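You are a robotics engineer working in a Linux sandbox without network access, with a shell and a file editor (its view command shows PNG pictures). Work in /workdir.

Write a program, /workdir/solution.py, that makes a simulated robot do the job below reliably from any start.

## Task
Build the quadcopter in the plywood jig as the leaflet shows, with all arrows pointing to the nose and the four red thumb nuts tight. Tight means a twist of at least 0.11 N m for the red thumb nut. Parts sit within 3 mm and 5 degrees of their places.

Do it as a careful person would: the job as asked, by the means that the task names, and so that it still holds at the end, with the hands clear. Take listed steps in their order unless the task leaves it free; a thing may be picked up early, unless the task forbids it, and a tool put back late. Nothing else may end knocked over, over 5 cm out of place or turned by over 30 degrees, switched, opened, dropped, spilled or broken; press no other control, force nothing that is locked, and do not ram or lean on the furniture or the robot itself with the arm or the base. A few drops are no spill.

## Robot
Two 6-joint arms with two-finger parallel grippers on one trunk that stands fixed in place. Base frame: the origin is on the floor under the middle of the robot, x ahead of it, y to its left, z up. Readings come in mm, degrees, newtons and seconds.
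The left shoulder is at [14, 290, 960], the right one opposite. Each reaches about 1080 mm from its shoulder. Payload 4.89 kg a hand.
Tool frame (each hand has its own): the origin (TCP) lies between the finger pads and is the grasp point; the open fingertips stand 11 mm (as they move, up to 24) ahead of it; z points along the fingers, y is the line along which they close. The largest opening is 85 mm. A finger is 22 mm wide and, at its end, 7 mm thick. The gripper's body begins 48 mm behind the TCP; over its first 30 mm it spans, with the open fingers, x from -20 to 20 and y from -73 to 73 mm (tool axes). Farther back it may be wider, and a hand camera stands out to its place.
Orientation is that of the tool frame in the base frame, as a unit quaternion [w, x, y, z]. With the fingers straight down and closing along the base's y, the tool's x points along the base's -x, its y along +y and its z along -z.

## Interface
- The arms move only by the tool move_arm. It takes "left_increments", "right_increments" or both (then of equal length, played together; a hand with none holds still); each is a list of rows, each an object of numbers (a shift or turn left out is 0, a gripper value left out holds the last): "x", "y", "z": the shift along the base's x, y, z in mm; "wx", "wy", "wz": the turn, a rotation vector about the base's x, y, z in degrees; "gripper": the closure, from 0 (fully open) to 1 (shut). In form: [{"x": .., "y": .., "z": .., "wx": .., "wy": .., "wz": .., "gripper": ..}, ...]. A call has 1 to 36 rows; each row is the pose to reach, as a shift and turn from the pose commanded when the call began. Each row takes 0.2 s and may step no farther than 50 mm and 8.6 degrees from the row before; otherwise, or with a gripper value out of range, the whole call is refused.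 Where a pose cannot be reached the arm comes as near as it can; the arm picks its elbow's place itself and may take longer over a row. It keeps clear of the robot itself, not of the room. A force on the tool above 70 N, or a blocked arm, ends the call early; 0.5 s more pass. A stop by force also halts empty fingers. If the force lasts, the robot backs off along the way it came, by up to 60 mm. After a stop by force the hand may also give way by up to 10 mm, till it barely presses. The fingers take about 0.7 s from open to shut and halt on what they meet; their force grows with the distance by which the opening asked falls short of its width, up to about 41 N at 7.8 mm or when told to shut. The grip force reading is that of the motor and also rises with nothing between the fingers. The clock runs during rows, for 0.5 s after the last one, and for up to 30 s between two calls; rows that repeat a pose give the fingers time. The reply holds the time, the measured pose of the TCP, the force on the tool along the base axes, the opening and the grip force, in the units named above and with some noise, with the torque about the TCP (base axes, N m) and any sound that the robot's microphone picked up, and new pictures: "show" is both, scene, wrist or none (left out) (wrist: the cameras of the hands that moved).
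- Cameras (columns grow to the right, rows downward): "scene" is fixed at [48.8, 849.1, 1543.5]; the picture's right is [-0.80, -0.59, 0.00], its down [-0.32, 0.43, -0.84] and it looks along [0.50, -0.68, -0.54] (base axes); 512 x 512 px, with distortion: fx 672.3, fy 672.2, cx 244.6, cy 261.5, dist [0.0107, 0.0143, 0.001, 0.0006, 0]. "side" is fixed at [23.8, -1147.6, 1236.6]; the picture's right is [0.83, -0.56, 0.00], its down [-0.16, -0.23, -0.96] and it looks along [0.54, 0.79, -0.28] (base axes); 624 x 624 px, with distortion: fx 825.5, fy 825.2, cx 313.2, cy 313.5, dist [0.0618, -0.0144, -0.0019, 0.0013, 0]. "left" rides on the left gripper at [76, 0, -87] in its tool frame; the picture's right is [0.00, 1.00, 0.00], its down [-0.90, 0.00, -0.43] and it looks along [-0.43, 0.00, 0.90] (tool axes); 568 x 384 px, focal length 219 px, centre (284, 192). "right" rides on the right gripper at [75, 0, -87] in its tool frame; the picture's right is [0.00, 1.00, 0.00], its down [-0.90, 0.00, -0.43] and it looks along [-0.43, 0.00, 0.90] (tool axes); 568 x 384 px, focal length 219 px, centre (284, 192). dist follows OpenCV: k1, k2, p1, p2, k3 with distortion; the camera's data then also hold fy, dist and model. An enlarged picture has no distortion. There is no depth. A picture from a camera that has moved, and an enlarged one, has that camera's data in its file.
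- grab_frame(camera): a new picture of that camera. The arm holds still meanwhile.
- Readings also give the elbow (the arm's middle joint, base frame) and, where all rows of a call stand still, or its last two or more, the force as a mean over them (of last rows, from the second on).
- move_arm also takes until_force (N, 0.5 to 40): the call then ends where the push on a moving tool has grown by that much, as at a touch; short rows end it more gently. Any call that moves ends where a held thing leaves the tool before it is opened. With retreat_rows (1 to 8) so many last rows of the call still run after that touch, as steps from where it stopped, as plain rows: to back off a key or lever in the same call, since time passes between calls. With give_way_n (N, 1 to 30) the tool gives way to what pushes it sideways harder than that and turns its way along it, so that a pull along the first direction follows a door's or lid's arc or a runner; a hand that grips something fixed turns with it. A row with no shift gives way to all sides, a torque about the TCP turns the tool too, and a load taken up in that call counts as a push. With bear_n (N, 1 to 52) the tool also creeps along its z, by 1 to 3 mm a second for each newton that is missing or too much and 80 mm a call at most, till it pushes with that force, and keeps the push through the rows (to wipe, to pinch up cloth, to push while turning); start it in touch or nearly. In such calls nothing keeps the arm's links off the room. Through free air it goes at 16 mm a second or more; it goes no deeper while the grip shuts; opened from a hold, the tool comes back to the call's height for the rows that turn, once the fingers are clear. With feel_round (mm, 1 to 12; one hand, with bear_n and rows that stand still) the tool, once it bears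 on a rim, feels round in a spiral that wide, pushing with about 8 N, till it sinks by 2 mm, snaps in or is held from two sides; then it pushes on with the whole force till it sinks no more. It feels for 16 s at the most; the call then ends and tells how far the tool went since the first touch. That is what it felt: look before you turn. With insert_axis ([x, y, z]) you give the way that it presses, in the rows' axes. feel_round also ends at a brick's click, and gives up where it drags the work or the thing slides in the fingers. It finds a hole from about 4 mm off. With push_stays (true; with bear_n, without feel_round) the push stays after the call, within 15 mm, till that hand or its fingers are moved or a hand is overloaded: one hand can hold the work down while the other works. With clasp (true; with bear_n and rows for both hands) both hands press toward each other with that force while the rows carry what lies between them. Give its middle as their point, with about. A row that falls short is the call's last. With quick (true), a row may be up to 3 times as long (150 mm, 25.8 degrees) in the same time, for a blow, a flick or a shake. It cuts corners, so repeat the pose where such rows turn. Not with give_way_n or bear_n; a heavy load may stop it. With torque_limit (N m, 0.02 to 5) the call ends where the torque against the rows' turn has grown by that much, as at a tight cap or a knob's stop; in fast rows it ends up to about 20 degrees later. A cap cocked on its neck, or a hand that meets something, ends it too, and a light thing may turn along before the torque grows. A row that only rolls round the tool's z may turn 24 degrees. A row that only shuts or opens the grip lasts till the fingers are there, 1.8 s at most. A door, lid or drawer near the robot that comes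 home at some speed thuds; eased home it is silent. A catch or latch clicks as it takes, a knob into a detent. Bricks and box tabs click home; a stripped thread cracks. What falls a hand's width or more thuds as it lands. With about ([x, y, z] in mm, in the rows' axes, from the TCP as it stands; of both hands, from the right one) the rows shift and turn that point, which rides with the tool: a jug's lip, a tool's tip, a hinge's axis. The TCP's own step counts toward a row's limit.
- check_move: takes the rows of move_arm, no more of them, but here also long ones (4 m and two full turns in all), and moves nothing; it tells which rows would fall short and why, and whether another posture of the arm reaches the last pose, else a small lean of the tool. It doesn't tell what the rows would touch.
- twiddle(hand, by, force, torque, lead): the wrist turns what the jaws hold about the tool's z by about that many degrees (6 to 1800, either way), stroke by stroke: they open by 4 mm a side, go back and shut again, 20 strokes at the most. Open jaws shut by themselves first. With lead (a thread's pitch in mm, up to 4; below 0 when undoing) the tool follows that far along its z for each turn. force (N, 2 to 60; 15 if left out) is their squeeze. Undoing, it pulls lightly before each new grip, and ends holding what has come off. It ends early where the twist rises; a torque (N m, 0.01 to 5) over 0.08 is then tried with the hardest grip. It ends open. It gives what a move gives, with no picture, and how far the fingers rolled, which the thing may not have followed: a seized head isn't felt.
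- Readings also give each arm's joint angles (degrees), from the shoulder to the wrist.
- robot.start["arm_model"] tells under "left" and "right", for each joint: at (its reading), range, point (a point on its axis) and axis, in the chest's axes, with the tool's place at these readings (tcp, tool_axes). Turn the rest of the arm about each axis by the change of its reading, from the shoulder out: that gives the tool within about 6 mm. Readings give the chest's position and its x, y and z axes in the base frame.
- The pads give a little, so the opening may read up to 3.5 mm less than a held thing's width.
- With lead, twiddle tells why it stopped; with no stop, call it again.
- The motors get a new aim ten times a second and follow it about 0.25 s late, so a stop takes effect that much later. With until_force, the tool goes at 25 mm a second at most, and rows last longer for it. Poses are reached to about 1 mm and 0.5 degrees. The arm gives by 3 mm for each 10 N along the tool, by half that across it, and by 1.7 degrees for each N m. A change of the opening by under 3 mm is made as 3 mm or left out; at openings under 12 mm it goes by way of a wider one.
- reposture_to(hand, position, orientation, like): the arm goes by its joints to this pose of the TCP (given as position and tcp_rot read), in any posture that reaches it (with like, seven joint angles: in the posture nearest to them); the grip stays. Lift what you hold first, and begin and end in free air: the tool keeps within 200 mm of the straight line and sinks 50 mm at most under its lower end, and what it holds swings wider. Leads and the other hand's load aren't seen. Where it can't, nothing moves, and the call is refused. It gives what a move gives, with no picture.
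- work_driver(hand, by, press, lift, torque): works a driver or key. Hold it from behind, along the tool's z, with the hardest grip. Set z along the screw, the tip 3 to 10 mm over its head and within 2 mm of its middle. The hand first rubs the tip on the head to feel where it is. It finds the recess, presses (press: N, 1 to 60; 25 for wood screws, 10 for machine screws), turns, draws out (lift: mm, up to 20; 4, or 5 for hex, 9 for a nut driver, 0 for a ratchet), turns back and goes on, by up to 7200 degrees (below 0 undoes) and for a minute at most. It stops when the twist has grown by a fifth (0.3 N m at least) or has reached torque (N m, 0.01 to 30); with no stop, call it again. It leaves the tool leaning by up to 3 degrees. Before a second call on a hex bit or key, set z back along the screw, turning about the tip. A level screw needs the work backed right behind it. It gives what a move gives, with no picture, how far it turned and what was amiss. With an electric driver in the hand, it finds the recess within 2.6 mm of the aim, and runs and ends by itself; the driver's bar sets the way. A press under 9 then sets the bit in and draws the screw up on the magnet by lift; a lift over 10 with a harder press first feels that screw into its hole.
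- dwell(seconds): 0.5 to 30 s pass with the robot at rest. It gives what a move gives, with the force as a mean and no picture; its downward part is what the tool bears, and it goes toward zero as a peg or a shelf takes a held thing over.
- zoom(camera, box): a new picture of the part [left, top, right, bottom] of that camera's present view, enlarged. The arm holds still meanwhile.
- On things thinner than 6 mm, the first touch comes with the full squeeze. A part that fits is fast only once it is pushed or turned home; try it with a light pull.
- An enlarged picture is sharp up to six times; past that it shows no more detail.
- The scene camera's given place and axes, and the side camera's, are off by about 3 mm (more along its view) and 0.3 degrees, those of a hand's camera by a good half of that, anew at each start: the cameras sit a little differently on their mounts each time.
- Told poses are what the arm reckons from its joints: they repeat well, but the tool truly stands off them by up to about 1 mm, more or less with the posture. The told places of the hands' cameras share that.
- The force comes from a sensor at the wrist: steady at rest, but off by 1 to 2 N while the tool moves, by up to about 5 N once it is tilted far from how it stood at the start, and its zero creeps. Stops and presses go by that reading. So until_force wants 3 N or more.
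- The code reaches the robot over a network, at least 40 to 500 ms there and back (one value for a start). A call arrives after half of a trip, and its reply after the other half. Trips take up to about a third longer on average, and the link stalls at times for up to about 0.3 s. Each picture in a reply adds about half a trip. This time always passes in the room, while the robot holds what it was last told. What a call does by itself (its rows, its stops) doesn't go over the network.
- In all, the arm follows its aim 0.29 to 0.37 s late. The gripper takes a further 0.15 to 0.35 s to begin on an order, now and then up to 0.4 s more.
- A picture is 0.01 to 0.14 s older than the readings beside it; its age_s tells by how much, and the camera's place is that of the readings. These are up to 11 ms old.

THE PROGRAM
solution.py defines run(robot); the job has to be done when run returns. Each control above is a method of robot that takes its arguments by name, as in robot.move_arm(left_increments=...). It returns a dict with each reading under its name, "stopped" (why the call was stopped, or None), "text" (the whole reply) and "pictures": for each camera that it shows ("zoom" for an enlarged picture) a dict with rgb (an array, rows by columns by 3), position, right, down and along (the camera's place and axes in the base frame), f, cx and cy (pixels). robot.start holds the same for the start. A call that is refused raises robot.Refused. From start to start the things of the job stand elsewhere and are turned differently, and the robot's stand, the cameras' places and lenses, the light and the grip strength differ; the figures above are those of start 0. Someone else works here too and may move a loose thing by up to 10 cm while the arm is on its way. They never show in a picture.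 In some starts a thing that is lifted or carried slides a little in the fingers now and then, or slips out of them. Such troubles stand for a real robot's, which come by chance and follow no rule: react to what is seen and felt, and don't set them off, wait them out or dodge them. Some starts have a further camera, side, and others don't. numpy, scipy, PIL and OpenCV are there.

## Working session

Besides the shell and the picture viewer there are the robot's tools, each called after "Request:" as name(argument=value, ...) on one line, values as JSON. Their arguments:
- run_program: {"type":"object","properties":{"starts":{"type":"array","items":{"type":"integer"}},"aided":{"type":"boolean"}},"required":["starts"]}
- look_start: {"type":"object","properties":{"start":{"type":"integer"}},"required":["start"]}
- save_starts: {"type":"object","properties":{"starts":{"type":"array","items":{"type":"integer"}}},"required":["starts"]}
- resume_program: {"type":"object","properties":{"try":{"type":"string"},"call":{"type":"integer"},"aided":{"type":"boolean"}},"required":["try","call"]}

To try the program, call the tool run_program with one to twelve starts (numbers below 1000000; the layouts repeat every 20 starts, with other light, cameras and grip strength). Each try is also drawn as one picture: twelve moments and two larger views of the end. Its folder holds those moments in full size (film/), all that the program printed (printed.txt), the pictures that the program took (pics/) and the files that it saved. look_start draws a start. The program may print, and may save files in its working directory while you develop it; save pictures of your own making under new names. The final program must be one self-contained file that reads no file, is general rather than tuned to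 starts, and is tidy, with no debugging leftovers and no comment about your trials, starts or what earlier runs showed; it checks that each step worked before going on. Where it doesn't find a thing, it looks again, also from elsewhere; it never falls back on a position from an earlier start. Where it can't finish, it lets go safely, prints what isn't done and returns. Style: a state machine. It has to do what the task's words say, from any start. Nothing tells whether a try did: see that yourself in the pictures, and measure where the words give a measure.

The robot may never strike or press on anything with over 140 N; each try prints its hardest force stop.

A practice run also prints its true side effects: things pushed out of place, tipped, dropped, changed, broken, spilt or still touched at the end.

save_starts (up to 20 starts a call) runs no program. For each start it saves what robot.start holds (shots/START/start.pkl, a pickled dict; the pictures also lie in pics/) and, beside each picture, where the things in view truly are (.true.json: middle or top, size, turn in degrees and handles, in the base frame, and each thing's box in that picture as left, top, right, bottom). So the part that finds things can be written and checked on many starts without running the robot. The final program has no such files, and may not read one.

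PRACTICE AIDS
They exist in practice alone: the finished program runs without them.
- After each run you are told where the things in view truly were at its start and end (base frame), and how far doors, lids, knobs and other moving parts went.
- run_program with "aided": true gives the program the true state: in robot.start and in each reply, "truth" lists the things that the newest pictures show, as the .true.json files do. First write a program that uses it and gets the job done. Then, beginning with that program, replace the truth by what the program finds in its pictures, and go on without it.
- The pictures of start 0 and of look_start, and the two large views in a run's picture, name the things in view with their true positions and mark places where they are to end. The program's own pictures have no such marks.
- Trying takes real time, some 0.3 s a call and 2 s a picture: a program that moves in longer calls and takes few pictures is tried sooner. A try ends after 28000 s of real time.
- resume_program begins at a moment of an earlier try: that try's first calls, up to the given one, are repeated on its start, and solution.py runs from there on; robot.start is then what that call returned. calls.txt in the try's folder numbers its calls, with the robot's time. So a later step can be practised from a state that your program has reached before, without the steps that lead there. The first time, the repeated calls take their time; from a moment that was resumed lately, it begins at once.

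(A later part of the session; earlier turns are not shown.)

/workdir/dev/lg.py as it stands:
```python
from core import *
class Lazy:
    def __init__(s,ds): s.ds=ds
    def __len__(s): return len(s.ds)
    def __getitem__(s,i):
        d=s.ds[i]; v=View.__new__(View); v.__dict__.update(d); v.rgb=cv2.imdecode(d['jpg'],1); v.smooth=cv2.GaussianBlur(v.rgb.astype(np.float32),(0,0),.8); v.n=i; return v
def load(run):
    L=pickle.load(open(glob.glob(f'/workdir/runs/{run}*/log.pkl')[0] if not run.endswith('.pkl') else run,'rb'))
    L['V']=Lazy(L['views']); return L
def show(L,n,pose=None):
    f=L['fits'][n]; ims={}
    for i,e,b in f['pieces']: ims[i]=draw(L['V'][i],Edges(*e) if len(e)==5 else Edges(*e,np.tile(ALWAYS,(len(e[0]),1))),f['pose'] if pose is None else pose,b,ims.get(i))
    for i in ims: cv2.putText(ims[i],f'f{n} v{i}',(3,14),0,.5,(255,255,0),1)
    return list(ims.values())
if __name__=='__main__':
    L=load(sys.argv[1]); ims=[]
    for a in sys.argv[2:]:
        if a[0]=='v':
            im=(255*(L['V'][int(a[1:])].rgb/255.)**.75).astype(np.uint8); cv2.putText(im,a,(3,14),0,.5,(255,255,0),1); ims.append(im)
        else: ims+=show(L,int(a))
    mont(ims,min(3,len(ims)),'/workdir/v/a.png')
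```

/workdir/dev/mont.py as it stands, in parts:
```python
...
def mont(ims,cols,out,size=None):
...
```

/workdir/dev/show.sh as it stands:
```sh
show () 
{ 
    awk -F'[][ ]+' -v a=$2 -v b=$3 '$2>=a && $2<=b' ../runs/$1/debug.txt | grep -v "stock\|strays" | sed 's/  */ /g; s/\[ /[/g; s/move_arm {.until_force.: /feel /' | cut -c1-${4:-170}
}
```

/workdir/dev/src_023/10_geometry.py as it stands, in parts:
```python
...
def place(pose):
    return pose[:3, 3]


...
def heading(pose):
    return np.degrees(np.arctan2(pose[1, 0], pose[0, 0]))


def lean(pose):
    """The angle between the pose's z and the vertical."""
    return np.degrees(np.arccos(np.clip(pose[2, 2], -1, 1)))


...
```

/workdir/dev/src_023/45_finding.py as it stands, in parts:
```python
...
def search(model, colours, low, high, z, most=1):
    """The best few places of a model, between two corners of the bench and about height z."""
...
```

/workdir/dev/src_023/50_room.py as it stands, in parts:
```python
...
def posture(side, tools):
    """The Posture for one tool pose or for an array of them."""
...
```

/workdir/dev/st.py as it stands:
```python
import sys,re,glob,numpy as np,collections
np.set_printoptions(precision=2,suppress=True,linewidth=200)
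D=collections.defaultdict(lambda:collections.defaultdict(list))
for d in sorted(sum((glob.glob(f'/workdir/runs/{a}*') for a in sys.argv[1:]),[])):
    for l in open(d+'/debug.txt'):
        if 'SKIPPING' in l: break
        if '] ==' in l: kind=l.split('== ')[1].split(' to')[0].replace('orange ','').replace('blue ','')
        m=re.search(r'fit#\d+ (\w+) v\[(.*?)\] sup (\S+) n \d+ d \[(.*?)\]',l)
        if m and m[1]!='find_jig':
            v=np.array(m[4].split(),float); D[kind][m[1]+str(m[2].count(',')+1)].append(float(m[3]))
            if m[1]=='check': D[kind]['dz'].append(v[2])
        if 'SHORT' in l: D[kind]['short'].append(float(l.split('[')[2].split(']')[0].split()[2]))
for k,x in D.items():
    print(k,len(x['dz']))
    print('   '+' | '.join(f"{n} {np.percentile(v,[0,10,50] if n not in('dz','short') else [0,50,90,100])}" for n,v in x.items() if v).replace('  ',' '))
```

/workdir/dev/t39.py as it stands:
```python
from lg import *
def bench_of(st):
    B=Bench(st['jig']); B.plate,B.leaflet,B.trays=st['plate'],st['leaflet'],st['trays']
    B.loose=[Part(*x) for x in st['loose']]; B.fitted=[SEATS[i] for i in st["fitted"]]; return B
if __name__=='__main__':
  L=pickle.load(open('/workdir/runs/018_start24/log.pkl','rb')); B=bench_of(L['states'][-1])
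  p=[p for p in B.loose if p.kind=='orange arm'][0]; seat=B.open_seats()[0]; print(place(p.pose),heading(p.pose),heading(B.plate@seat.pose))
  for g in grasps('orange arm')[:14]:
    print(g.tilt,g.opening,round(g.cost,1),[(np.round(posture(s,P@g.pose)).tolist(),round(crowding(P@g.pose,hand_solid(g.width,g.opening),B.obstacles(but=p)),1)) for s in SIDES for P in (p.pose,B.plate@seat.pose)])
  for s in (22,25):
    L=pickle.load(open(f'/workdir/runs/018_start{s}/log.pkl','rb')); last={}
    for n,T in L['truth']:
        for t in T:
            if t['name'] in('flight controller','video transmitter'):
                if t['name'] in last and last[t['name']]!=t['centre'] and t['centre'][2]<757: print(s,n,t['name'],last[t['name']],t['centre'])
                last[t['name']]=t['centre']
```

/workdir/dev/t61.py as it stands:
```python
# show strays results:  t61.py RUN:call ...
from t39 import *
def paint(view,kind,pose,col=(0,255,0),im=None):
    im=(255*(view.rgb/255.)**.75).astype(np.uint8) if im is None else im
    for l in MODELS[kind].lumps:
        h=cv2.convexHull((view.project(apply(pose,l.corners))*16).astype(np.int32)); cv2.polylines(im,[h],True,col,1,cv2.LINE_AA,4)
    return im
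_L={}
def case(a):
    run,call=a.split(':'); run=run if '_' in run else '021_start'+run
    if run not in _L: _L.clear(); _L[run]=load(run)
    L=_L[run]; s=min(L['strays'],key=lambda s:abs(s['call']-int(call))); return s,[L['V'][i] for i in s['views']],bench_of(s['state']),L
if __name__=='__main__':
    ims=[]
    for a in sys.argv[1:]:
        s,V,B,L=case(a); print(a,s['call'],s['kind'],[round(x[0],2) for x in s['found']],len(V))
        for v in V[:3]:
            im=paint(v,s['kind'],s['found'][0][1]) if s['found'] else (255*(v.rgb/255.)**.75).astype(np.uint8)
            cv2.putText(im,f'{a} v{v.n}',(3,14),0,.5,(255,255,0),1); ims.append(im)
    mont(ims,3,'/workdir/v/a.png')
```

```bash
cd /workdir/dev; cat > t76.py <<'E'
from t61 import *
L=load('023_start1001')
ims=[]
for n,call in ((84,187),(90,199),(96,210)):
    q=min(L['plans'],key=lambda q:abs(q['call']-call)); v=L['V'][n]; ims.append(paint(v,q['kind'],q['start']))
s=min(L['strays'],key=lambda s:abs(s['call']-255)); print([(round(a,2),lean(p).round()) for a,p in s['found']])
for i in s['views']: ims.append(paint(L['V'][i],s['kind'],s['found'][0][1]) if s['found'] else L['V'][i].rgb)
mont(ims,3,'/workdir/v/a.png')
last=None
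for n,TT in L['truth']:
    for t in TT:
        if t['name']=='flight controller' and 235<n<260 and (t['centre'],t['tilt'])!=last: print(n,t['centre'],t['tilt'],t['yaw']); last=(t['centre'],t['tilt'])
E
python t76.py; awk -F'[][ ]+' '$2>=241 && $2<=292' ../runs/023_start1001/debug.txt | cut -c1-330 | grep strays; sed -n 707,712p ../runs/023_start1001/calls.txt | cut -c1-300; grep REFUSED ../runs/023_start1001/debug.txt
```

```text
[(0.39, np.float64(91.0))]
236 [802.0, 222.0, 757.0] 180 -45.0
237 [802.0, 222.0, 786.0] 180 -45.0
238 [801.0, 40.0, 787.0] 90 18.0
239 [801.0, 40.0, 772.0] 90 26.0
[245  606]     strays flight controller v [103, 104] 0s 
[249  617]     strays flight controller v [105, 106] 1s 0.54 at [-21.  84.   9.] lean 83 err [  4.2   5.8 -10.5] true tilt 90
[255  627]     strays flight controller v [107, 108, 109] 1s 0.39 at [-16.  89.  18.] lean 91 err [-0.2  1.4 -1.1] true tilt 90
[259  640]     strays flight controller v [110, 111] 0s 
[262  643]     strays flight controller v [112, 113] 0s 
[266  655]     strays flight controller v [114, 115] 0s 
[269  659]     strays flight controller v [116, 117] 0s 
[272  663]     strays flight controller v [118, 119] 1s 0.40 at [-17.  86.  19.] lean 85 err [-0.1  4.4 -0.1] true tilt 90
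[278  675]     strays flight controller v [120, 121, 122] 1s 0.39 at [-17.  89.  18.] lean 90 err [ 0.3  1.2 -1.2] true tilt 90
[282  686]     strays flight controller v [123, 124] 0s 
[286  696]     strays flight controller v [125, 126] 1s 0.40 at [-29.  75.   9.] lean 64 err [ 12.7  14.5 -10.4] true tilt 90
[292  707]     strays flight controller v [127, 128, 129] 1s 0.41 at [-17.  89.  18.] lean 90 err [ 0.3  1.2 -0.9] true tilt 90
707 1519.2 s move_arm
708 1519.6 s zoom
709 1526.6 s move_arm
710 1528.7 s move_arm
711 1530.3 s move_arm
712 1536.2 s move_arm
[758 1650] REFUSED move_arm row 1 steps farther than a row can; nothing moved
```

View /workdir/v/a.png

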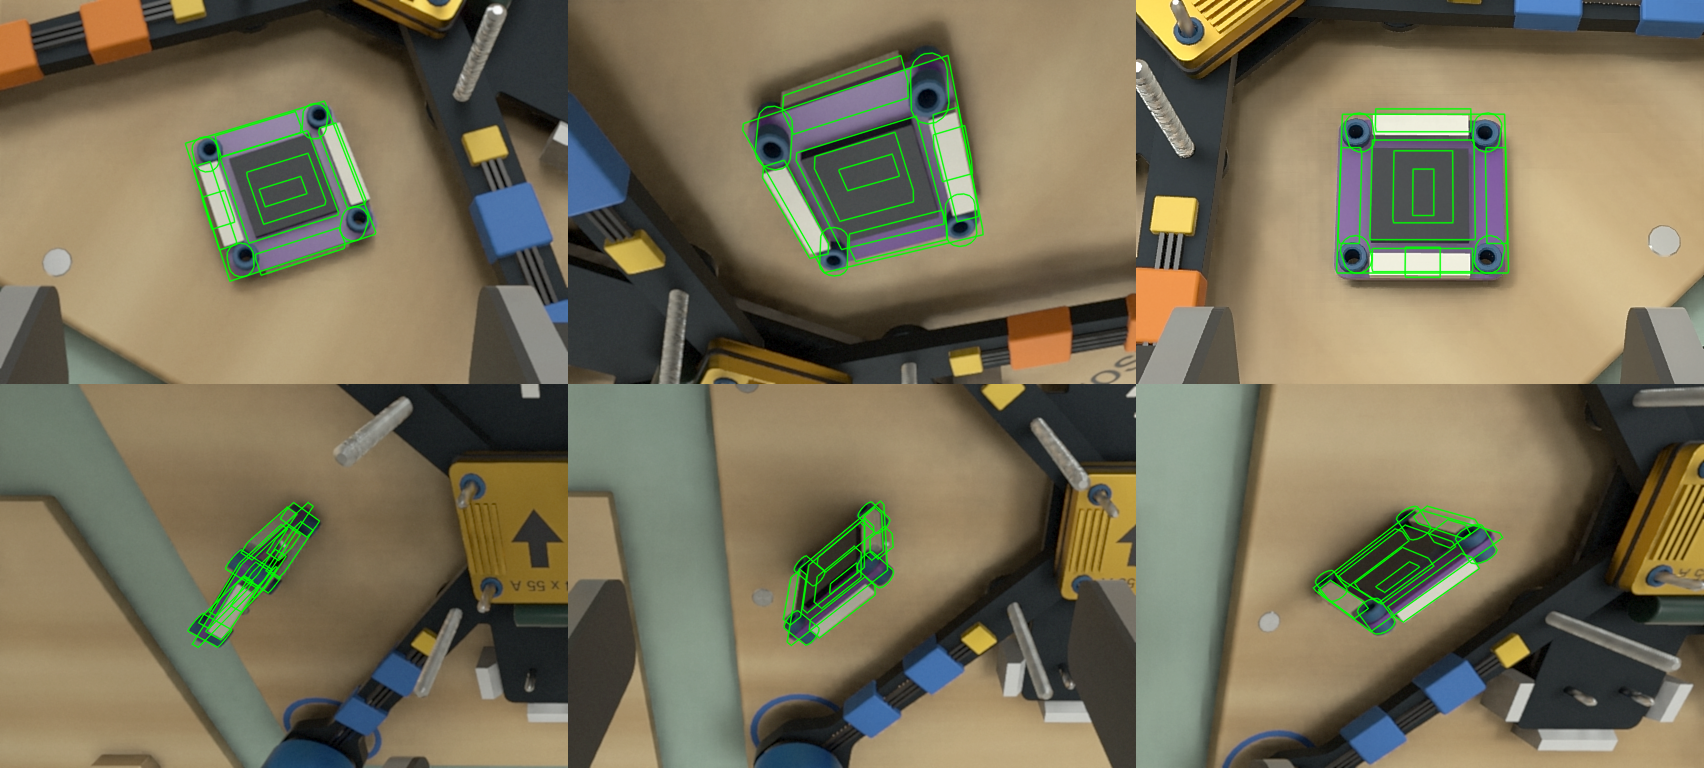

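```bash
cd /workdir/dev; awk -F'[][ ]+' '$2>=699 && $2<=711' ../runs/023_start1001/debug.txt | cut -c1-300; awk -F'[][ ]+' '$2>=754' ../runs/023_start1001/debug.txt | cut -c1-300;  ls ../runs/023_start1001 | head; cat > t77.py <<'E'
from t39 import *
L=load('023_start1001')
for q in L['plans'][-4:]:
    a,b=q['start']@q['grasp'],q['goal']@q['grasp']; print(q['call'],q['side'],place(a),place(b),posture(q['side'],a),posture(q['side'],b),heading(a),heading(b))
for d in L['views']:
    if d['call']>699: print(d['call'],d['state'],d['side'],place(d['tool']),heading(d['tool']).round(),posture(d['side'],d['tool']).roll.round())
E
python t77.py
```

```text
[699 1495]     strays camera pod v [356, 357, 358] 2s 
[699 1495]     identify None
[699 1495] == video transmitter to spot [ 2. 90.  0.] right tilt 0 open 46 cost 2.6 score 0.81 [-46. 417.   3.]
[702 1508]     fit#76 refine v[359] sup 0.90 n 0 d [ 0.21 -0.45 -0.05 -0.   -0.    0.42] at [ 811.45 -285.95  740.8 ] 
[704 1511]     fit#77 approach v[359, 360] sup 0.79 n 233 d [ 0.04 -0.09 -1.49  0.   -0.   -0.58] at [ 811.49 -286.04  739.32] 
[704 1511]     fit#78 approach v[360] sup 0.65 n 133 d [ 0.01 -0.02 -0.01  0.02  0.01 -0.03] at [ 811.5  -286.06  739.3 ] 
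[704 1511] grasp
[705 1515]     move_arm {'until_force': 5} pos [811.4, -287.0, 768.1] F [-0.6, 1.4, 1.0] T [-0.22, -0.08, 0.01] w 46.5 |  14
[706 1517]     shut 31.8 for 32
[706 1517]     width 31.8
[706 1517] lift
[708 1519]     fit#79 measure_held v[361] sup 0.97 n 120 d [ 0.52 -0.05  0.15  0.01  0.03 -0.02] at [ 811.22 -285.9   769.95] 
[708 1519] put_down
[709 1527] back_off
[710 1529] back_off
[711 1530] put_back
[711 1530] put_down
[754 1641]     shut 31.8 for 32
[754 1641]     width 31.8
[754 1641] lift
[756 1643]     fit#94 measure_held v[373] sup 0.97 n 122 d [-0.25  0.02 -0.05  0.03  0.17 -0.04] at [ 812.58 -285.12  769.65] 
[756 1643] put_down
[758 1650]     fit#95 measure_held v[374] sup 0.97 n 121 d [-0.14  0.52  6.56  8.53 -0.07  0.25] at [802.39  23.28 788.56] MOVED [ 0.39 -6.74 -8.53]
[758 1650] REFUSED move_arm row 1 steps farther than a row can; nothing moved
[758 1650] back_off
[759 1654] give_up the arm is blocked
[759 1654] put_back
[759 1654] put_down
[761 1660]     fit#96 measure_held v[375] sup 0.98 n 121 d [-0.02  0.01  0.07 -0.03 -0.03  0.05] at [ 812.84 -285.7   751.81] 
[762 1664]     move_arm {'until_force': 4} pos [813.2, -286.0, 763.6] F [-0.3, 1.5, 1.4] T [-0.22, -0.05, 0.0] w 31.8 | stopped in row 12  16
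[762 1664] release
[764 1669] finish
[765 1674] END fitted 7 real 1387 cpu 221 MB 345
calls.txt
debug.txt
film
film.png
log.pkl
pics
printed.txt
solution.py
699 right [ 811.25 -285.5   768.79] [781.91  40.1  780.84] Posture(stretch=np.float64(653.3070497341264), height=array(1010.79), roll=np.float64(-6.857383525025246)) Posture(stretch=np.float64(748.3769045014757), height=array(1022.93), roll=np.float64(-23.751780642098552)) 173.18072894114135 179.75276178863598
716 right [ 811.49 -286.04  767.25] [781.91  40.1  780.84] Posture(stretch=np.float64(653.3047264743523), height=array(1009.24), roll=np.float64(-6.973518829997526)) Posture(stretch=np.float64(748.3769045014757), height=array(1022.93), roll=np.float64(-23.751780642098552)) 173.02238442528196 179.75276178863598
732 right [ 811.94 -285.69  767.77] [781.91  40.1  780.84] Posture(stretch=np.float64(653.8498729937139), height=array(1009.76), roll=np.float64(-7.271032895706428)) Posture(stretch=np.float64(748.3769045014757), height=array(1022.93), roll=np.float64(-23.751780642098552)) 172.75243969677422 179.75276178863598
748 right [ 810.76 -284.9   768.93] [799.33  20.45 782.39] Posture(stretch=np.float64(611.983682975696), height=array(989.92), roll=np.float64(-5.218487043218038)) Posture(stretch=np.float64(731.3810152694479), height=array(1014.97), roll=np.float64(70.33209752622002)) 175.08122611824658 -90.25564856013268
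702 approach right [ 871.   -292.08  852.04] 173.0 -7.0
704 approach right [ 811.54 -286.54  790.81] 173.0 -7.0
708 lift right [ 811.45 -285.88  798.  ] 173.0 -7.0
713 put_down right [ 811.85 -286.16  781.98] 173.0 -7.0
718 approach right [ 871.24 -293.43  852.53] 173.0 -7.0
720 approach right [ 812.61 -286.16  789.2 ] 173.0 -7.0
724 lift right [ 811.83 -285.76  797.22] 173.0 -7.0
729 put_down right [ 812.65 -286.44  782.91] 173.0 -7.0
734 approach right [ 872.02 -293.69  852.43] 173.0 -6.0
736 approach right [ 812.89 -285.09  789.52] 175.0 -5.0
740 lift right [ 812.61 -285.2   797.43] 175.0 -5.0
745 put_down right [ 813.37 -285.39  783.01] 175.0 -5.0
750 approach right [ 870.56 -290.12  853.98] 175.0 -5.0
752 approach right [ 810.55 -285.32  790.46] 175.0 -5.0
756 lift right [ 811.36 -285.02  798.98] 175.0 -5.0
758 put_down right [801.91  20.95 811.25] -90.0 70.0
761 put_down right [ 814.25 -285.86  774.5 ] 175.0 -5.0
```

```bash
cd /workdir/dev; . ./show.sh; show 023_start46 49 72 200 | head -40; echo; show 023_start50 232 248 200; echo; show 023_start1013 305 335 230;  echo; show 023_start1018 320 345 230
```

```text
[49 100] fit#9 measure_work v[23] sup 0.91 n 151 d [-0.15 0.13 -0.08 0.01 0. -0.02] at [716.91 174.22 759.67] 
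[49 100] fit#10 check v[23] sup 0.84 n 345 d [0.69 -0.07 0.25 0.31 0.64 0.06] at [717.6 174.15 759.92] 
[49 100] judge
[49 100] == orange arm to [0. 0. 2.5] left tilt 0 open 28.2 cost 1.8 score 0.90 [-46. -246. 21.]
[53 118] fit#11 refine v[24] sup 0.89 n 0 d [-0.21 0.3 -0.41 -0.09 -0.09 0.1 ] at [988.28 378.59 756.98] 
[55 120] fit#12 approach v[24, 25] sup 0.89 n 438 d [0.09 -0.1 -0.33 -0.41 -0.36 0.05] at [988.37 378.49 756.65] 
[55 120] fit#13 approach v[25] sup 0.88 n 206 d [0.04 0.03 0.03 -0. 0.01 0.06] at [988.41 378.52 756.68] 
[55 120] grasp
[56 125] feel 5} pos [930.1, 322.8, 777.8] F [0.5, -0.6, 0.5] T [0.09, 0.06, 0.0] w 28.1 | 16
[57 127] shut 13.6 for 14.2
[57 127] width 13.6
[57 127] lift
[59 129] fit#14 measure_held v[26] sup 0.92 n 144 d [0.12 -0.18 0.01 -0.03 0.03 -0.11] at [988.51 378.14 786.22] 
[59 129] align
[62 140] fit#15 measure_held v[27] sup 0.27 n 140 d [-0.13 2.32 23.52 -13.55 0.06 -0.08] at [716.83 175.74 861.46] MOVED [-1.55 -4.38 13.55]
[63 140] fit#16 measure_work v[28] sup 0.87 n 244 d [1.41 -1.74 0.72 -0. 0. 0.03] at [718.32 172.48 760.39] 
[65 143] fit#17 measure_work v[28, 29] sup 0.88 n 480 d [-0.01 0.03 0.15 -0. 0. -0.01] at [718.31 172.51 760.54] 
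[66 143] fit#18 measure_held v[30] sup 0.34 n 142 d [-0.03 1.34 20.59 -11.69 -0.04 -0.02] at [718.87 173.38 839.3 ] MOVED [-1.08 -4.06 11.69]
[66 143] put_back
[66 143] put_down
[69 154] fit#19 measure_held v[31] sup 0.85 n 143 d [-2.23 -2.16 8.46 5.99 -6.17 0.05] at [986.02 376.57 780.55] MOVED [-3.26 3.74 8.6 ]
[70 158] feel 4} pos [934.9, 327.1, 785.0] F [0.0, -0.5, 0.9] T [0.13, -0.08, 0.0] w 13.6 | stopped in row 8 ( 15
[70 158] release
[72 161] == blue arm to [0. 0. 2.5] left tilt 0 open 21.2 cost 4.2 score 0.90 [167. -136. 11.]

[233 549] fit#101 measure_work v[103, 104] sup 0.68 n 1404 d [-0.04 -0.01 0.09 -0. 0.01 -0.02] at [785.29 80.31 759.31] 
[234 549] fit#102 measure_held v[105] sup 0.93 n 46 d [0.58 0.59 0.53 1.49 -1.5 0.01] at [754.16 49.15 815.8 ] MOVED [-0.17 -0.52 -2.11]
[234 549] insert
[235 556] feel 5} pos [753.5, 47.6, 841.9] F [-0.1, 0.0, 1.6] T [-0.02, 0.01, -0.02] w 11.2 | stopped in row 16 36
[235 556] SHORT spacer [-0.15 0.18 40.33 0.18 0.06 -0.02] rise 40.5
[236 558] feel 8} pos [753.5, 47.5, 841.9] F [-0.1, -0.4, 2.0] T [0.03, 0.01, -0.02] w 11.2 | stopped in row 9 ( 28
[236 558] SHORT spacer [-0.15 0.08 40.33 0.18 0.06 -0.02] rise 40.5
[237 558] fit#103 measure_held v[106] sup 1.00 n 46 d [0.95 0.94 0.2 2.42 -2.43 -0.01] at [754.03 49.22 808.16] MOVED [-0.24 -0.17 -3.43]
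[237 558] SHORT spacer [0.73 0.91 40.32 2.64 -2.5 -0.11] rise 40.5
[238 561] align
[240 563] fit#104 measure_held v[107] sup 0.96 n 45 d [0.02 0.02 0. 0.04 -0.04 -0. ] at [753.1 48.59 833.45] 
[241 563] fit#105 measure_work v[108] sup 0.66 n 701 d [-0.16 0.04 0.12 -0.01 0. 0. ] at [785.14 80.35 759.43] 
[243 566] fit#106 measure_work v[108, 109] sup 0.68 n 1372 d [0.23 0.07 -0.09 -0.01 0.01 0.03] at [785.36 80.41 759.34] 
[244 566] fit#107 measure_held v[110] sup 0.93 n 45 d [0.02 0.04 -0. 0.07 -0.07 -0. ] at [753.57 48.09 815.32] 
[244 566] insert
[245 576] feel 5} pos [753.6, 47.7, 801.9] F [0.5, -0.4, 0.9] T [0.07, 0.03, -0.01] w 11.2 | stopped in row 33 36
[245 576] SHORT spacer [-0.12 -0.31 0.84 -0.14 -0.08 0.36] rise 40.5
[245 576] release
[247 580] check
[248 580] fit#108 measure_work v[111] sup 0.84 n 460 d [-0.05 0.01 0.11 -0. 0.01 -0.05] at [785.32 80.42 759.45] 
[248 580] fit#109 check v[111] sup 1.00 n 45 d [0.02 -0.09 -0.36 0.53 -0.3 0.01] at [753.34 48.34 767.63] 
[248 580] judge
[248 580] == spacer to [32. -32. 8.5] right tilt 0 open 26 cost 3.0 score 0.95 [2. 373. 3.]

[313 692] identify 1.00 at [46. 16. 25.] lean 0 err [-0.7 -0.8 -1. ] true tilt 0
[313 692] judge
[313 692] == spacer to spot [45. 90. -0.] right tilt 15 open 26 cost 8.1 score 1.00 [46. 16. 25.] Pinch(point=(0, 0, 26), axis='y', width=12, deeper=2.0) lean 0>0 tool 15>15
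[315 725] fit#127 refine v[138] sup 0.78 n 0 d [-0.53 0.15 -0.01 -0. -0. -1.23] at [738.82 63.38 761.99] 
[317 727] fit#128 approach v[138, 139] sup 0.97 n 102 d [-0.08 0.01 0.47 -0. -0. 0.02] at [738.73 63.39 762.46] 
[317 727] fit#129 approach v[139] sup 1.00 n 51 d [0. 0.02 0.02 -0.01 -0.01 0. ] at [738.73 63.41 762.48] 
[317 727] grasp
[318 732] feel 5} pos [737.1, 65.2, 810.4] F [-0.9, -0.2, 0.1] T [0.04, -0.12, -0.03] w 26.5 | 15
[319 734] shut 11.3 for 12
[319 734] width 11.3
[319 734] lift
[320 736] put_down
[322 743] feel 4} pos [738.1, -12.2, 800.3] F [-1.0, 0.3, 0.2] T [-0.01, -0.16, 0.0] w 11.3 | stopped in row 15 16
[322 743] release
[324 747] search_fallen
[333 762] identify 0.92 at [45. 90. 15.] lean 0 err [-0.8 -0.5 0.5] true tilt 0
[333 762] == spacer to [32. -32. 8.5] right tilt 0 open 26 cost 3.4 score 0.92 [45. 90. 15.] Grip(yaw=0, x=0.0, width=12, tips=(9, 16, 21), cost=0.0, deeper=0.0) lean 0>0 tool 0>0
[335 769] fit#130 refine v[145] sup 0.86 n 0 d [-0.34 -0.22 -0.01 0. -0. -0.23] at [739.88 -11.72 752.45] 

[324 623] identify 0.95 at [16. 263. 4.] lean 0 err [-0.6 -0.9 -1.2] true tilt 0
[324 623] judge
[324 623] == video transmitter to spot [2. 90. 0.] right tilt 0 open 42 cost 3.1 score 0.95 [16. 263. 3.] Pinch(point=(0, 13, 9), axis='x', width=28, deeper=2.0) lean 0>0 tool 0>0
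[326 638] fit#100 refine v[137] sup 0.87 n 0 d [0.32 0.48 0.02 0. 0. -0.03] at [749.44 -186.19 739.22] 
[328 640] fit#101 approach v[137, 138] sup 0.44 n 183 d [0.01 -0.05 0.18 0. 0. 0.03] at [749.45 -186.24 739.39] 
[328 640] fit#102 approach v[138] sup 0.00 n 83 d [0. 0. 0. 0. 0. 0.] at [749.45 -186.24 739.39] 
[328 640] == video transmitter to spot [2. 90. 0.] right tilt 0 open 46 cost 3.1 score 0.95 [16. 263. 3.] Pinch(point=(0, 0, 9), axis='y', width=32, deeper=2.0) lean 0>0 tool 0>0
[331 647] fit#103 refine v[139] sup 0.00 n 0 d [0. 0. 0. -0. -0. -0.] at [749.44 -186.19 739.22] 
[331 647] search_nearby
[331 647] search_fallen
[340 657] identify 0.97 at [42. 347. 4.] lean 0 err [-0.6 -1.2 -1.2] true tilt 0
[340 657] == video transmitter to [-61. 0. 2.5] right tilt -10 open 46 cost 10.1 score 0.97 [42. 347. 3.] Grip(yaw=180, x=0.0, width=32, tips=(4.5,), cost=0.0, deeper=0.0) lean 0>0 tool 10>10
[342 662] fit#104 refine v[145] sup 0.85 n 0 d [-0.13 0.1 0.04 -0. -0. 0.11] at [722.97 -264.36 739.24] 
[344 664] fit#105 approach v[145, 146] sup 0.92 n 252 d [-0.13 0.02 0.66 0. 0. -0.01] at [722.84 -264.34 739.9 ] 
[344 664] fit#106 approach v[146] sup 1.00 n 152 d [0.04 0.01 -0.03 -0. -0.01 -0.01] at [722.88 -264.32 739.86] 
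[344 664] grasp
[345 668] feel 5} pos [722.0, -263.1, 770.5] F [-0.7, -1.3, 0.6] T [0.17, -0.08, 0.04] w 46.5 | 13
```

```bash
cd /workdir/dev; python st.py 023 2>&1 | cut -c1-250 | tail -30; grep -h "measure_held" ../runs/02[123]_*/debug.txt | awk '{for(i=1;i<=NF;i++) if($i=="sup") print $(i+1)}' | sort -n | head -30 | tr '\n' ' '; grep "measure_held" ../runs/02[0123]_*/debug.txt | grep -E "sup 0\.[0-6]" | cut -c9-230
```

```text
stud plate 10
   refine1 [0.77 0.79 0.85] | approach2 [0.77 0.83 0.92] | approach1 [0.9 0.9 0.93] | measure_held1 [0.81 0.89 0.92] | measure_work1 [0.83 0.89 0.92] | measure_work2 [0.88 0.93 0.96] | short [-0.54 -0.05 0.22 0.35] | check1 [0.82 0.84 0.87] | dz [-0.
arm 40
   refine1 [0.  0.79 0.87] | approach2 [0.68 0.84 0.89] | approach1 [0.77 0.84 0.92] | measure_held1 [0.27 0.78 0.86] | measure_work1 [0.52 0.72 0.84] | measure_work2 [0.48 0.73 0.8 ] | short [-0.89 0.47 0.85 44.71] | check1 [0.69 0.71 0.78] | dz [-1
speed controller 10
   refine1 [0.51 0.86 0.95] | approach2 [0.9 0.96 0.99] | approach1 [0.99 0.99 0.99] | measure_held1 [0.93 0.94 0.98] | measure_work1 [0.67 0.7 0.75] | measure_work2 [0.71 0.71 0.76] | short [-0.33 0.3  0.47 0.48] | check1 [0.93 0.93 0.95] | dz [-0.2
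flight controller 10
   refine1 [0.93 0.95 0.99] | approach2 [0.91 0.93 0.97] | approach1 [0.88 0.91 0.97] | measure_held1 [0.88 0.93 0.98] | measure_work1 [0.69 0.71 0.77] | check1 [0.31 0.76 0.9 ] | dz [0.63 1.22 1.85 2.36] | measure_work2 [0.71 0.73 0.78] | short [-0.
camera pod 9
   refine1 [0.  0.89 0.98] | approach2 [0.51 0.97 1. ] | approach1 [0.02 1.  1. ] | measure_held1 [0.86 0.98 1. ] | measure_work1 [0.72 0.74 0.82] | measure_work2 [0.71 0.72 0.78] | short [-0.72 0.7  0.82 0.92] | check1 [0.89 0.95 1. ] | dz [-0.01 0.
video transmitter 9
   refine1 [0.  0.85 0.91] | approach2 [0.44 0.91 0.94] | approach1 [0.  0.85 1. ] | measure_held1 [0.74 0.86 0.96] | measure_work1 [0.63 0.67 0.74] | measure_work2 [0.65 0.69 0.73] | short [-0.06 0.39 0.93 0.93] | check1 [0.67 0.69 0.74] | dz [0.14 
spacer 36
   refine1 [0.78 0.87 0.91] | approach2 [0.87 0.88 0.94] | approach1 [0.82 0.94 0.98] | measure_held1 [0.65 0.84 0.95] | measure_work1 [0.65 0.69 0.78] | measure_work2 [0.66 0.68 0.74] | short [-1.91 -0.21 39.39 40.33] | check1 [0.78 0.84 0.96] | dz 
battery deck 9
   refine1 [0.76 0.9 0.93] | approach2 [0.8 0.87 0.94] | approach1 [0.84 0.93 0.95] | measure_held1 [0.86 0.88 0.93] | measure_work1 [0.76 0.78 0.86] | measure_work2 [0.83 0.85 0.87] | short [-0.05 0.4  0.7  0.74] | check1 [0.74 0.76 0.83] | dz [-0.2
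thumb nut 37
   refine1 [0.87 0.91 0.95] | approach2 [0.78 0.88 0.93] | approach1 [0.79 0.88 0.94] | measure_held1 [0.63 0.93 1. ] | measure_work1 [0.61 0.66 0.78] | measure_work2 [0.61 0.63 0.74] | short [3.38 4.42 5.04 5.31] | check1 [0.06 0.78 0.85] | dz [-1.0
0.27 0.34 0.46 0.49 0.57 0.59 0.59 0.59 0.60 0.60 0.61 0.61 0.62 0.63 0.63 0.64 0.64 0.64 0.64 0.65 0.65 0.65 0.65 0.65 0.65 0.66 0.66 0.67 0.67 0.67 020_start38/debug.txt:[ 91  174]     fit#29 measure_held v[40] sup 0.65 n 179 d [ 0.27  0.14 -0.13  0.03  0.03  0.13] at [784.42  80.84 836.62] 
020_start38/debug.txt:[ 95  177]     fit#32 measure_held v[43] sup 0.65 n 179 d [ 0.26  0.16 -0.23  0.07  0.07  0.13] at [784.28  80.46 816.21] 
021_start20/debug.txt:[239  440]     fit#37 measure_held v[121] sup 0.64 n 143 d [-0.12  0.02  0.32  0.18  0.18  0.04] at [784.65 -19.57 777.98] 
021_start20/debug.txt:[255  471]     fit#45 measure_held v[127] sup 0.64 n 146 d [ 0.58 -0.53 -1.   -0.2  -0.19 -0.02] at [785.3  -19.97 835.36] MOVED [-0.75  0.61 -0.28]
021_start20/debug.txt:[259  474]     fit#50 measure_held v[130] sup 0.66 n 145 d [ 0.01  0.04 -0.13 -0.05 -0.05 -0.02] at [785.55 -19.72 815.98] 
021_start20/debug.txt:[262  483]     fit#51 measure_held v[131] sup 0.68 n 146 d [-0.06 -0.02  1.25  0.64  0.64  0.03] at [785.05 -19.94 777.99] 
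021_start20/debug.txt:[275  500]     fit#59 measure_held v[136] sup 0.68 n 144 d [-0.11 -0.03 -0.11 -0.03 -0.03  0.06] at [785.   -19.4  813.21] 
021_start20/debug.txt:[368  638]     fit#110 measure_held v[179] sup 0.69 n 144 d [-0.06 -0.03  0.65  0.33  0.33  0.04] at [785.48 -20.57 777.63] 
021_start20/debug.txt:[388  668]     fit#121 measure_held v[188] sup 0.67 n 146 d [ 0.24  0.05  0.61  0.3   0.3  -0.11] at [785.43 -20.46 777.98] 
021_start20/debug.txt:[571  935]     fit#239 measure_held v[270] sup 0.69 n 145 d [-0.06  0.11 -0.11 -0.03 -0.03 -0.03] at [785.8  -19.29 812.59] 
021_start20/debug.txt:[580  949]     fit#246 measure_held v[275] sup 0.64 n 145 d [-0.03 -0.11  0.45  0.22  0.22  0.05] at [785.66 -20.33 776.99] 
021_start22/debug.txt:[242  464]     fit#107 measure_held v[105] sup 0.67 n 46 d [-0.05  0.08  0.02  0.27  0.2   0.  ] at [ 654.18 -120.36  770.4 ] 
021_start25/debug.txt:[124  241]     fit#43 measure_held v[57] sup 0.65 n 179 d [-0.34  0.38  0.04 -0.04  0.04 -0.23] at [785.13  30.33 816.79] 
021_start30/debug.txt:[ 90  178]     fit#31 measure_held v[39] sup 0.69 n 144 d [-0.13 -0.08  0.03 -0.04 -0.05 -0.07] at [784.66  78.84 821.22] 
021_start30/debug.txt:[ 92  181]     fit#32 measure_held v[40] sup 0.67 n 144 d [-0.14 -0.08  0.07 -0.04 -0.05 -0.08] at [785.92  78.74 836.93] 
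021_start33/debug.txt:[800 1436]     fit#138 measure_held v[417] sup 0.65 n 46 d [ 0.17  0.18  0.07 -0.01  0.01 -0.  ] at [818.8  111.75 815.47] 
022_start40/debug.txt:[117  232]     fit#45 measure_held v[51] sup 0.64 n 179 d [ 0.06  0.22 -0.16 -0.04 -0.04 -0.09] at [785.08 -22.9  836.45] 
022_start40/debug.txt:[121  234]     fit#49 measure_held v[54] sup 0.59 n 179 d [ 0.08  0.21 -0.23 -0.06 -0.06 -0.1 ] at [784.4  -21.09 814.77] 
022_start56/debug.txt:[117  228]     fit#45 measure_held v[51] sup 0.68 n 179 d [-0.04  0.05 -0.73 -0.25 -0.24 -0.  ] at [785.52  30.08 836.87] 
022_start56/debug.txt:[121  231]     fit#48 measure_held v[54] sup 0.69 n 179 d [-0.04  0.09 -0.6  -0.2  -0.2  -0.01] at [785.5   29.83 816.41] 
022_start56/debug.txt:[195  381]     fit#86 measure_held v[84] sup 0.61 n 102 d [-0.26 -0.01  0.05  0.    0.3   0.01] at [846.51  31.24 826.26] 
022_start56/debug.txt:[199  384]     fit#89 measure_held v[87] sup 0.69 n 102 d [-0.25  0.    0.04  0.    0.31  0.01] at [846.11  31.18 784.36] 
023_start1001/debug.txt:[ 66  153]     fit#16 measure_held v[30] sup 0.63 n 179 d [ 0.23  0.28 -0.14  0.05 -0.05 -0.02] at [784.65 131.02 836.31] 
023_start1001/debug.txt:[ 70  156]     fit#19 measure_held v[33] sup 0.59 n 179 d [ 0.2   0.25  0.07 -0.03  0.02 -0.01] at [783.82 130.15 816.85] 
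023_start1001/debug.txt:[713 1536]     fit#80 measure_held v[362] sup 0.49 n 100 d [ 1.07 -0.14  2.54 -0.3  -2.35 -0.  ] at [ 812.23 -286.25  756.33] MOVED [-0.54 -2.56 -2.37]
023_start1001/debug.txt:[729 1577]     fit#85 measure_held v[366] sup 0.46 n 100 d [ 0.92 -0.13  2.09 -0.29 -2.25 -0.01] at [ 813.14 -286.41  757.13] MOVED [-0.42 -2.1  -2.27]
023_start1007/debug.txt:[353  702]     fit#135 measure_held v[149] sup 0.65 n 46 d [ 0.31 -0.28  0.15  0.13  0.14  0.  ] at [ 805.99 -132.36  770.8 ] 
023_start1007/debug.txt:[524 1524]     fit#204 measure_held v[209] sup 0.65 n 52 d [ 0.02  0.14  0.11  0.06 -0.    0.  ] at [782.15  -8.73 770.56] 
023_start1013/debug.txt:[359  817]     fit#143 measure_held v[155] sup 0.65 n 46 d [-0.01 -0.53 -0.14  0.12  0.   -0.  ] at [842.24 -66.92 770.27] 
023_start1015/debug.txt:[117  260]     fit#45 measure_held v[51] sup 0.60 n 179 d [ 0.01  0.03 -0.26 -0.14  0.   -0.  ] at [718.02 172.63 837.88] 
023_start1015/debug.txt:[121  263]     fit#49 measure_held v[54] sup 0.59 n 179 d [-0.01  0.03 -0.27 -0.14  0.    0.01] at [719.12 172.29 816.8 ] 
023_start46/debug.txt:[ 62  140]     fit#15 measure_held v[27] sup 0.27 n 140 d [ -0.13   2.32  23.52 -13.55   0.06  -0.08] at [716.83 175.74 861.46] MOVED [-1.55 -4.38 13.55]
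023_start46/debug.txt:[ 66  143]     fit#18 measure_held v[30] sup 0.34 n 142 d [ -0.03   1.34  20.59 -11.69  -0.04  -0.02] at [718.87 173.38 839.3 ] MOVED [-1.08 -4.06 11.69]
023_start46/debug.txt:[ 83  187]     fit#24 measure_held v[35] sup 0.65 n 179 d [-0.05 -0.42 -0.19 -0.   -0.08  0.18] at [718.9  172.58 836.64] 
023_start46/debug.txt:[ 87  190]     fit#27 measure_held v[38] sup 0.57 n 179 d [-0.09 -0.42 -0.07 -0.   -0.02  0.19] at [718.04 172.78 816.56] 
023_start46/debug.txt:[119  271]     fit#38 measure_held v[51] sup 0.60 n 150 d [-0.06 -0.11 -0.1  -0.08 -0.    0.03] at [718.66 172.24 837.98] 
023_start46/debug.txt:[123  274]     fit#41 measure_held v[54] sup 0.61 n 150 d [-0.03 -0.1  -0.14 -0.11  0.    0.02] at [718.4  172.98 816.45] 
023_start46/debug.txt:[156  351]     fit#58 measure_held v[67] sup 0.66 n 155 d [-0.1  -0.14 -0.05 -0.01  0.01 -0.1 ] at [719.09 172.56 838.52] 
023_start46/debug.txt:[160  354]     fit#61 measure_held v[70] sup 0.62 n 155 d [-0.11 -0.11  0.02 -0.   -0.05 -0.07] at [718.01 172.89 817.03] 
023_start52/debug.txt:[369 1319]     fit#175 measure_held v[155] sup 0.63 n 52 d [ 0.01 -0.01 -0.01 -0.   -0.17  0.  ] at [729.04  10.36 767.41] 
```

```bash
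cd /workdir/dev; cat > t78.py <<'E'
from t39 import *
import re,collections
D=collections.defaultdict(list)
for f in sorted(glob.glob('/workdir/runs/02[0-9]_*/debug.txt')):
    kind=None; short=None
    for l in open(f):
        m=re.search(r'== (.*?) to',l)
        if m: kind=m.group(1).replace('orange ','').replace('blue ',''); short=None
        m=re.search(r'SHORT .*?\[(.*?)\]',l[10:])
        if m: short=float(m.group(1).split()[2])
        m=re.search(r'check v\S+ sup (\S+) n (\d+) d \[(.*?)\]',l)
        if m: d=list(map(float,m.group(3).split())); D[kind].append((d[2],float(m.group(1)),short,f.split('/')[3],l[1:4],d[3],d[4]))
for k,v in D.items():
    ok=[x for x in v if x[1]>.35 and x[2] is not None]; dz=np.array([x[0] for x in ok])
    print(k,len(v),'dz',np.percentile(dz,[0,10,50,90,100]),'short',np.percentile([x[2] for x in ok],[0,50,100]),'top',[(x[0],x[1],x[2],x[3][2:],x[4]) for x in sorted(ok,reverse=True)[:2]],'LOW',[(x[1],x[2],x[3][2:],x[4]) for x in v if x[1]<.6])
E
python t78.py
```

```text
stud plate 38 dz [-0.32 -0.16  0.24  0.66  0.94] short [-1.79 -0.07  0.61] top [(0.94, 0.88, -0.22, '1_start21', ' 50'), (0.77, 0.9, 0.02, '1_start20', ' 48')] LOW []
arm 157 dz [-1.76 -0.03  0.95  8.46 16.37] short [-1.16  0.44 18.62] top [(16.37, 0.44, 14.66, '1_start20', '605'), (16.04, 0.54, 16.25, '1_start20', '242')] LOW [(0.4, None, '0_start30', ' 80'), (0.31, None, '0_start36', ' 64'), (0.04, None, '1_start20', ' 64'), (0.54, 16.25, '1_start20', '242'), (0.52, 16.4, '1_start20', '265'), (0.53, 16.18, '1_start20', '287'), (0.54, 16.64, '1_start20', '329'), (0.53, 17.87, '1_start20', '351'), (0.53, 14.89, '1_start20', '371'), (0.56, 15.37, '1_start20', '391'), (0.52, 14.47, '1_start20', '411'), (0.5, 14.13, '1_start20', '433'), (0.48, 15.06, '1_start20', '455'),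 (0.48, 14.9, '1_start20', '475'), (0.55, 14.68, '1_start20', '497'), (0.42, 14.03, '1_start20', '519'), (0.53, 16.3, '1_start20', '541'), (0.48, 18.62, '1_start20', '561'), (0.51, 14.54, '1_start20', '583'), (0.44, 14.66, '1_start20', '605'), (0.49, 16.64, '1_start20', '625'), (0.49, 15.86, '1_start20', '647'), (0.52, None, '1_start30', ' 80')]
flight controller 32 dz [-0.07  0.16  1.09  4.09  4.46] short [-0.49  0.69  6.02] top [(4.46, 0.8, 3.55, '1_start20', '153'), (4.38, 0.76, 5.17, '1_start20', '151')] LOW [(0.31, None, '3_start1001', '178')]
speed controller 27 dz [-0.33 -0.17  0.3   0.6   1.13] short [-0.55  0.19  0.74] top [(1.13, 0.94, 0.54, '2_start58', '142'), (0.63, 0.96, 0.27, '2_start40', '143')] LOW []
camera pod 25 dz [-0.17  0.02  0.58  0.95  1.09] short [-0.82  0.23  1.16] top [(1.09, 0.96, 0.06, '3_start1013', '221'), (1.07, 0.99, 0.69, '2_start58', '179')] LOW []
video transmitter 26 dz [-0.13  0.14  0.53  1.06  1.27] short [-0.12  0.39  1.1 ] top [(1.27, 0.73, 0.79, '3_start1013', '239'), (1.19, 0.71, 1.1, '1_start29', '793')] LOW [(0.22, None, '1_start25', '231')]
spacer 100 dz [-1.16 -0.67 -0.04  0.62 23.62] short [-6.23 -0.45  0.89] top [(23.62, 0.62, -6.23, '1_start33', '768'), (23.32, 0.63, -6.16, '1_start29', '829')] LOW [(0.2, -6.43, '1_start21', '692')]
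battery deck 25 dz [-0.51 -0.19  0.36  0.75  0.98] short [-0.46  0.56  1.51] top [(0.98, 0.84, 0.74, '3_start1013', '387'), (0.8, 0.72, 0.83, '1_start30', '586')] LOW []
thumb nut 99 dz [-2.94 -0.14  0.39  0.95  5.58] short [3.07 4.34 5.99] top [(5.58, 0.83, 5.99, '1_start33', '130'), (5.5, 0.85, 5.99, '1_start33', '127')] LOW [(0.09, 5.88, '1_start29', '123'), (0.05, 5.99, '1_start33', '132'), (0.06, None, '3_start1018', '462')]
```

```bash
cd /workdir/dev; for f in ../runs/02[23]_*/debug.txt; do awk '/== /{k=$0} /check v/{if(k~/flight/) print FILENAME, $0}' $f; done | sed 's/\.\.\/runs\///; s/debug.txt//; s/  */ /g' | cut -c1-150; for f in ../runs/02[23]_*/debug.txt; do awk '/== /{k=$0} /check v/{if(k~/arm/) print $0}' $f; done | sed 's/.* d \[ *//; s/\].*//' | awk '{print $3}' | sort -n | tail -5 | tr '\n' ' '
```

```text
022_start40/ [166 317] fit#75 check v[73] sup 0.91 n 136 d [-0.37 0.37 1.04 -0.91 -1.92 -0.1 ] at [784.72 -20.9 779.13] 
022_start41/ [178 356] fit#73 check v[78] sup 0.90 n 135 d [-0.37 -0.2 1.57 0.36 -1.18 0.23] at [786.15 129.53 781.29] 
022_start45/ [160 315] fit#70 check v[71] sup 0.92 n 139 d [ 0.17 -0.07 0.5 0.52 0.19 0.15] at [785.16 30.91 780.01] 
022_start48/ [170 315] fit#70 check v[77] sup 0.86 n 140 d [ 0.15 -0.13 -0.07 0.98 -0.17 0.09] at [785.1 -20.31 778.85] 
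022_start49/ [197 413] fit#81 check v[82] sup 0.87 n 134 d [-0.17 0.08 1.31 -0.44 -1.04 -0.19] at [786.21 79.51 780.26] 
022_start54/ [159 327] fit#70 check v[71] sup 0.90 n 138 d [-0.1 0.02 0.78 -0.02 -0.27 -0.26] at [784.92 80.29 780.1 ] 
022_start56/ [161 309] fit#70 check v[71] sup 0.86 n 140 d [-0.22 -0.18 0.07 1.19 -0.71 -0.17] at [785.22 29.68 779.68] 
022_start58/ [160 315] fit#70 check v[71] sup 0.86 n 140 d [-0.07 -0.14 -0.01 1.15 -0.51 -0.12] at [785.54 79.48 780.08] 
022_start59/ [161 296] fit#70 check v[71] sup 0.89 n 140 d [ 0.06 0.09 0.5 -0.24 -0.1 -0.37] at [835.84 79.09 780.82] 
023_start1001/ [178 402] fit#71 check v[78] sup 0.31 n 139 d [-0.05 0.15 2.36 -0.39 -0.3 -0.02] at [784.75 130.23 782.74] 
023_start1004/ [249 496] fit#79 check v[105] sup 0.93 n 135 d [-0.32 -0.01 0.63 -0.26 -1.46 -0.12] at [786.6 -20.13 780.23] 
023_start1007/ [235 474] fit#82 check v[101] sup 0.86 n 135 d [ 0.01 0.07 1.24 0.22 -0.12 -0.31] at [835.33 130.85 781.18] 
023_start1013/ [203 449] fit#78 check v[89] sup 0.92 n 135 d [-0.4 -0.17 1.52 0.75 -1.75 0.08] at [783.87 79.06 780.76] 
023_start1015/ [161 344] fit#71 check v[71] sup 0.91 n 134 d [-0.09 0.17 1.4 -0.62 -0.57 0.19] at [718.37 173.14 781.5 ] 
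023_start1018/ [287 558] fit#85 check v[120] sup 0.88 n 142 d [-0.18 -0.08 0.69 0.35 -0.39 -0.07] at [785.17 79.66 780.64] 
023_start46/ [201 438] fit#83 check v[87] sup 0.90 n 135 d [-0.12 0.19 1.06 -0.81 -0.16 0.23] at [718.37 172.43 780.52] 
023_start50/ [183 429] fit#74 check v[82] sup 0.81 n 135 d [-0.22 0.15 1.14 -0.08 -1. 0.18] at [785.38 79.89 781.01] 
023_start52/ [160 384] fit#70 check v[71] sup 0.92 n 132 d [-0.27 0.15 1.2 -0.59 -1.17 0.4 ] at [833.74 -20.68 780.03] 
023_start73/ [198 412] fit#76 check v[85] sup 0.90 n 134 d [-0.33 -0.05 1.79 0.48 -1.36 -0.01] at [785.97 81.18 780.76] 
1.85 1.85 1.87 1.97 1.99 
```

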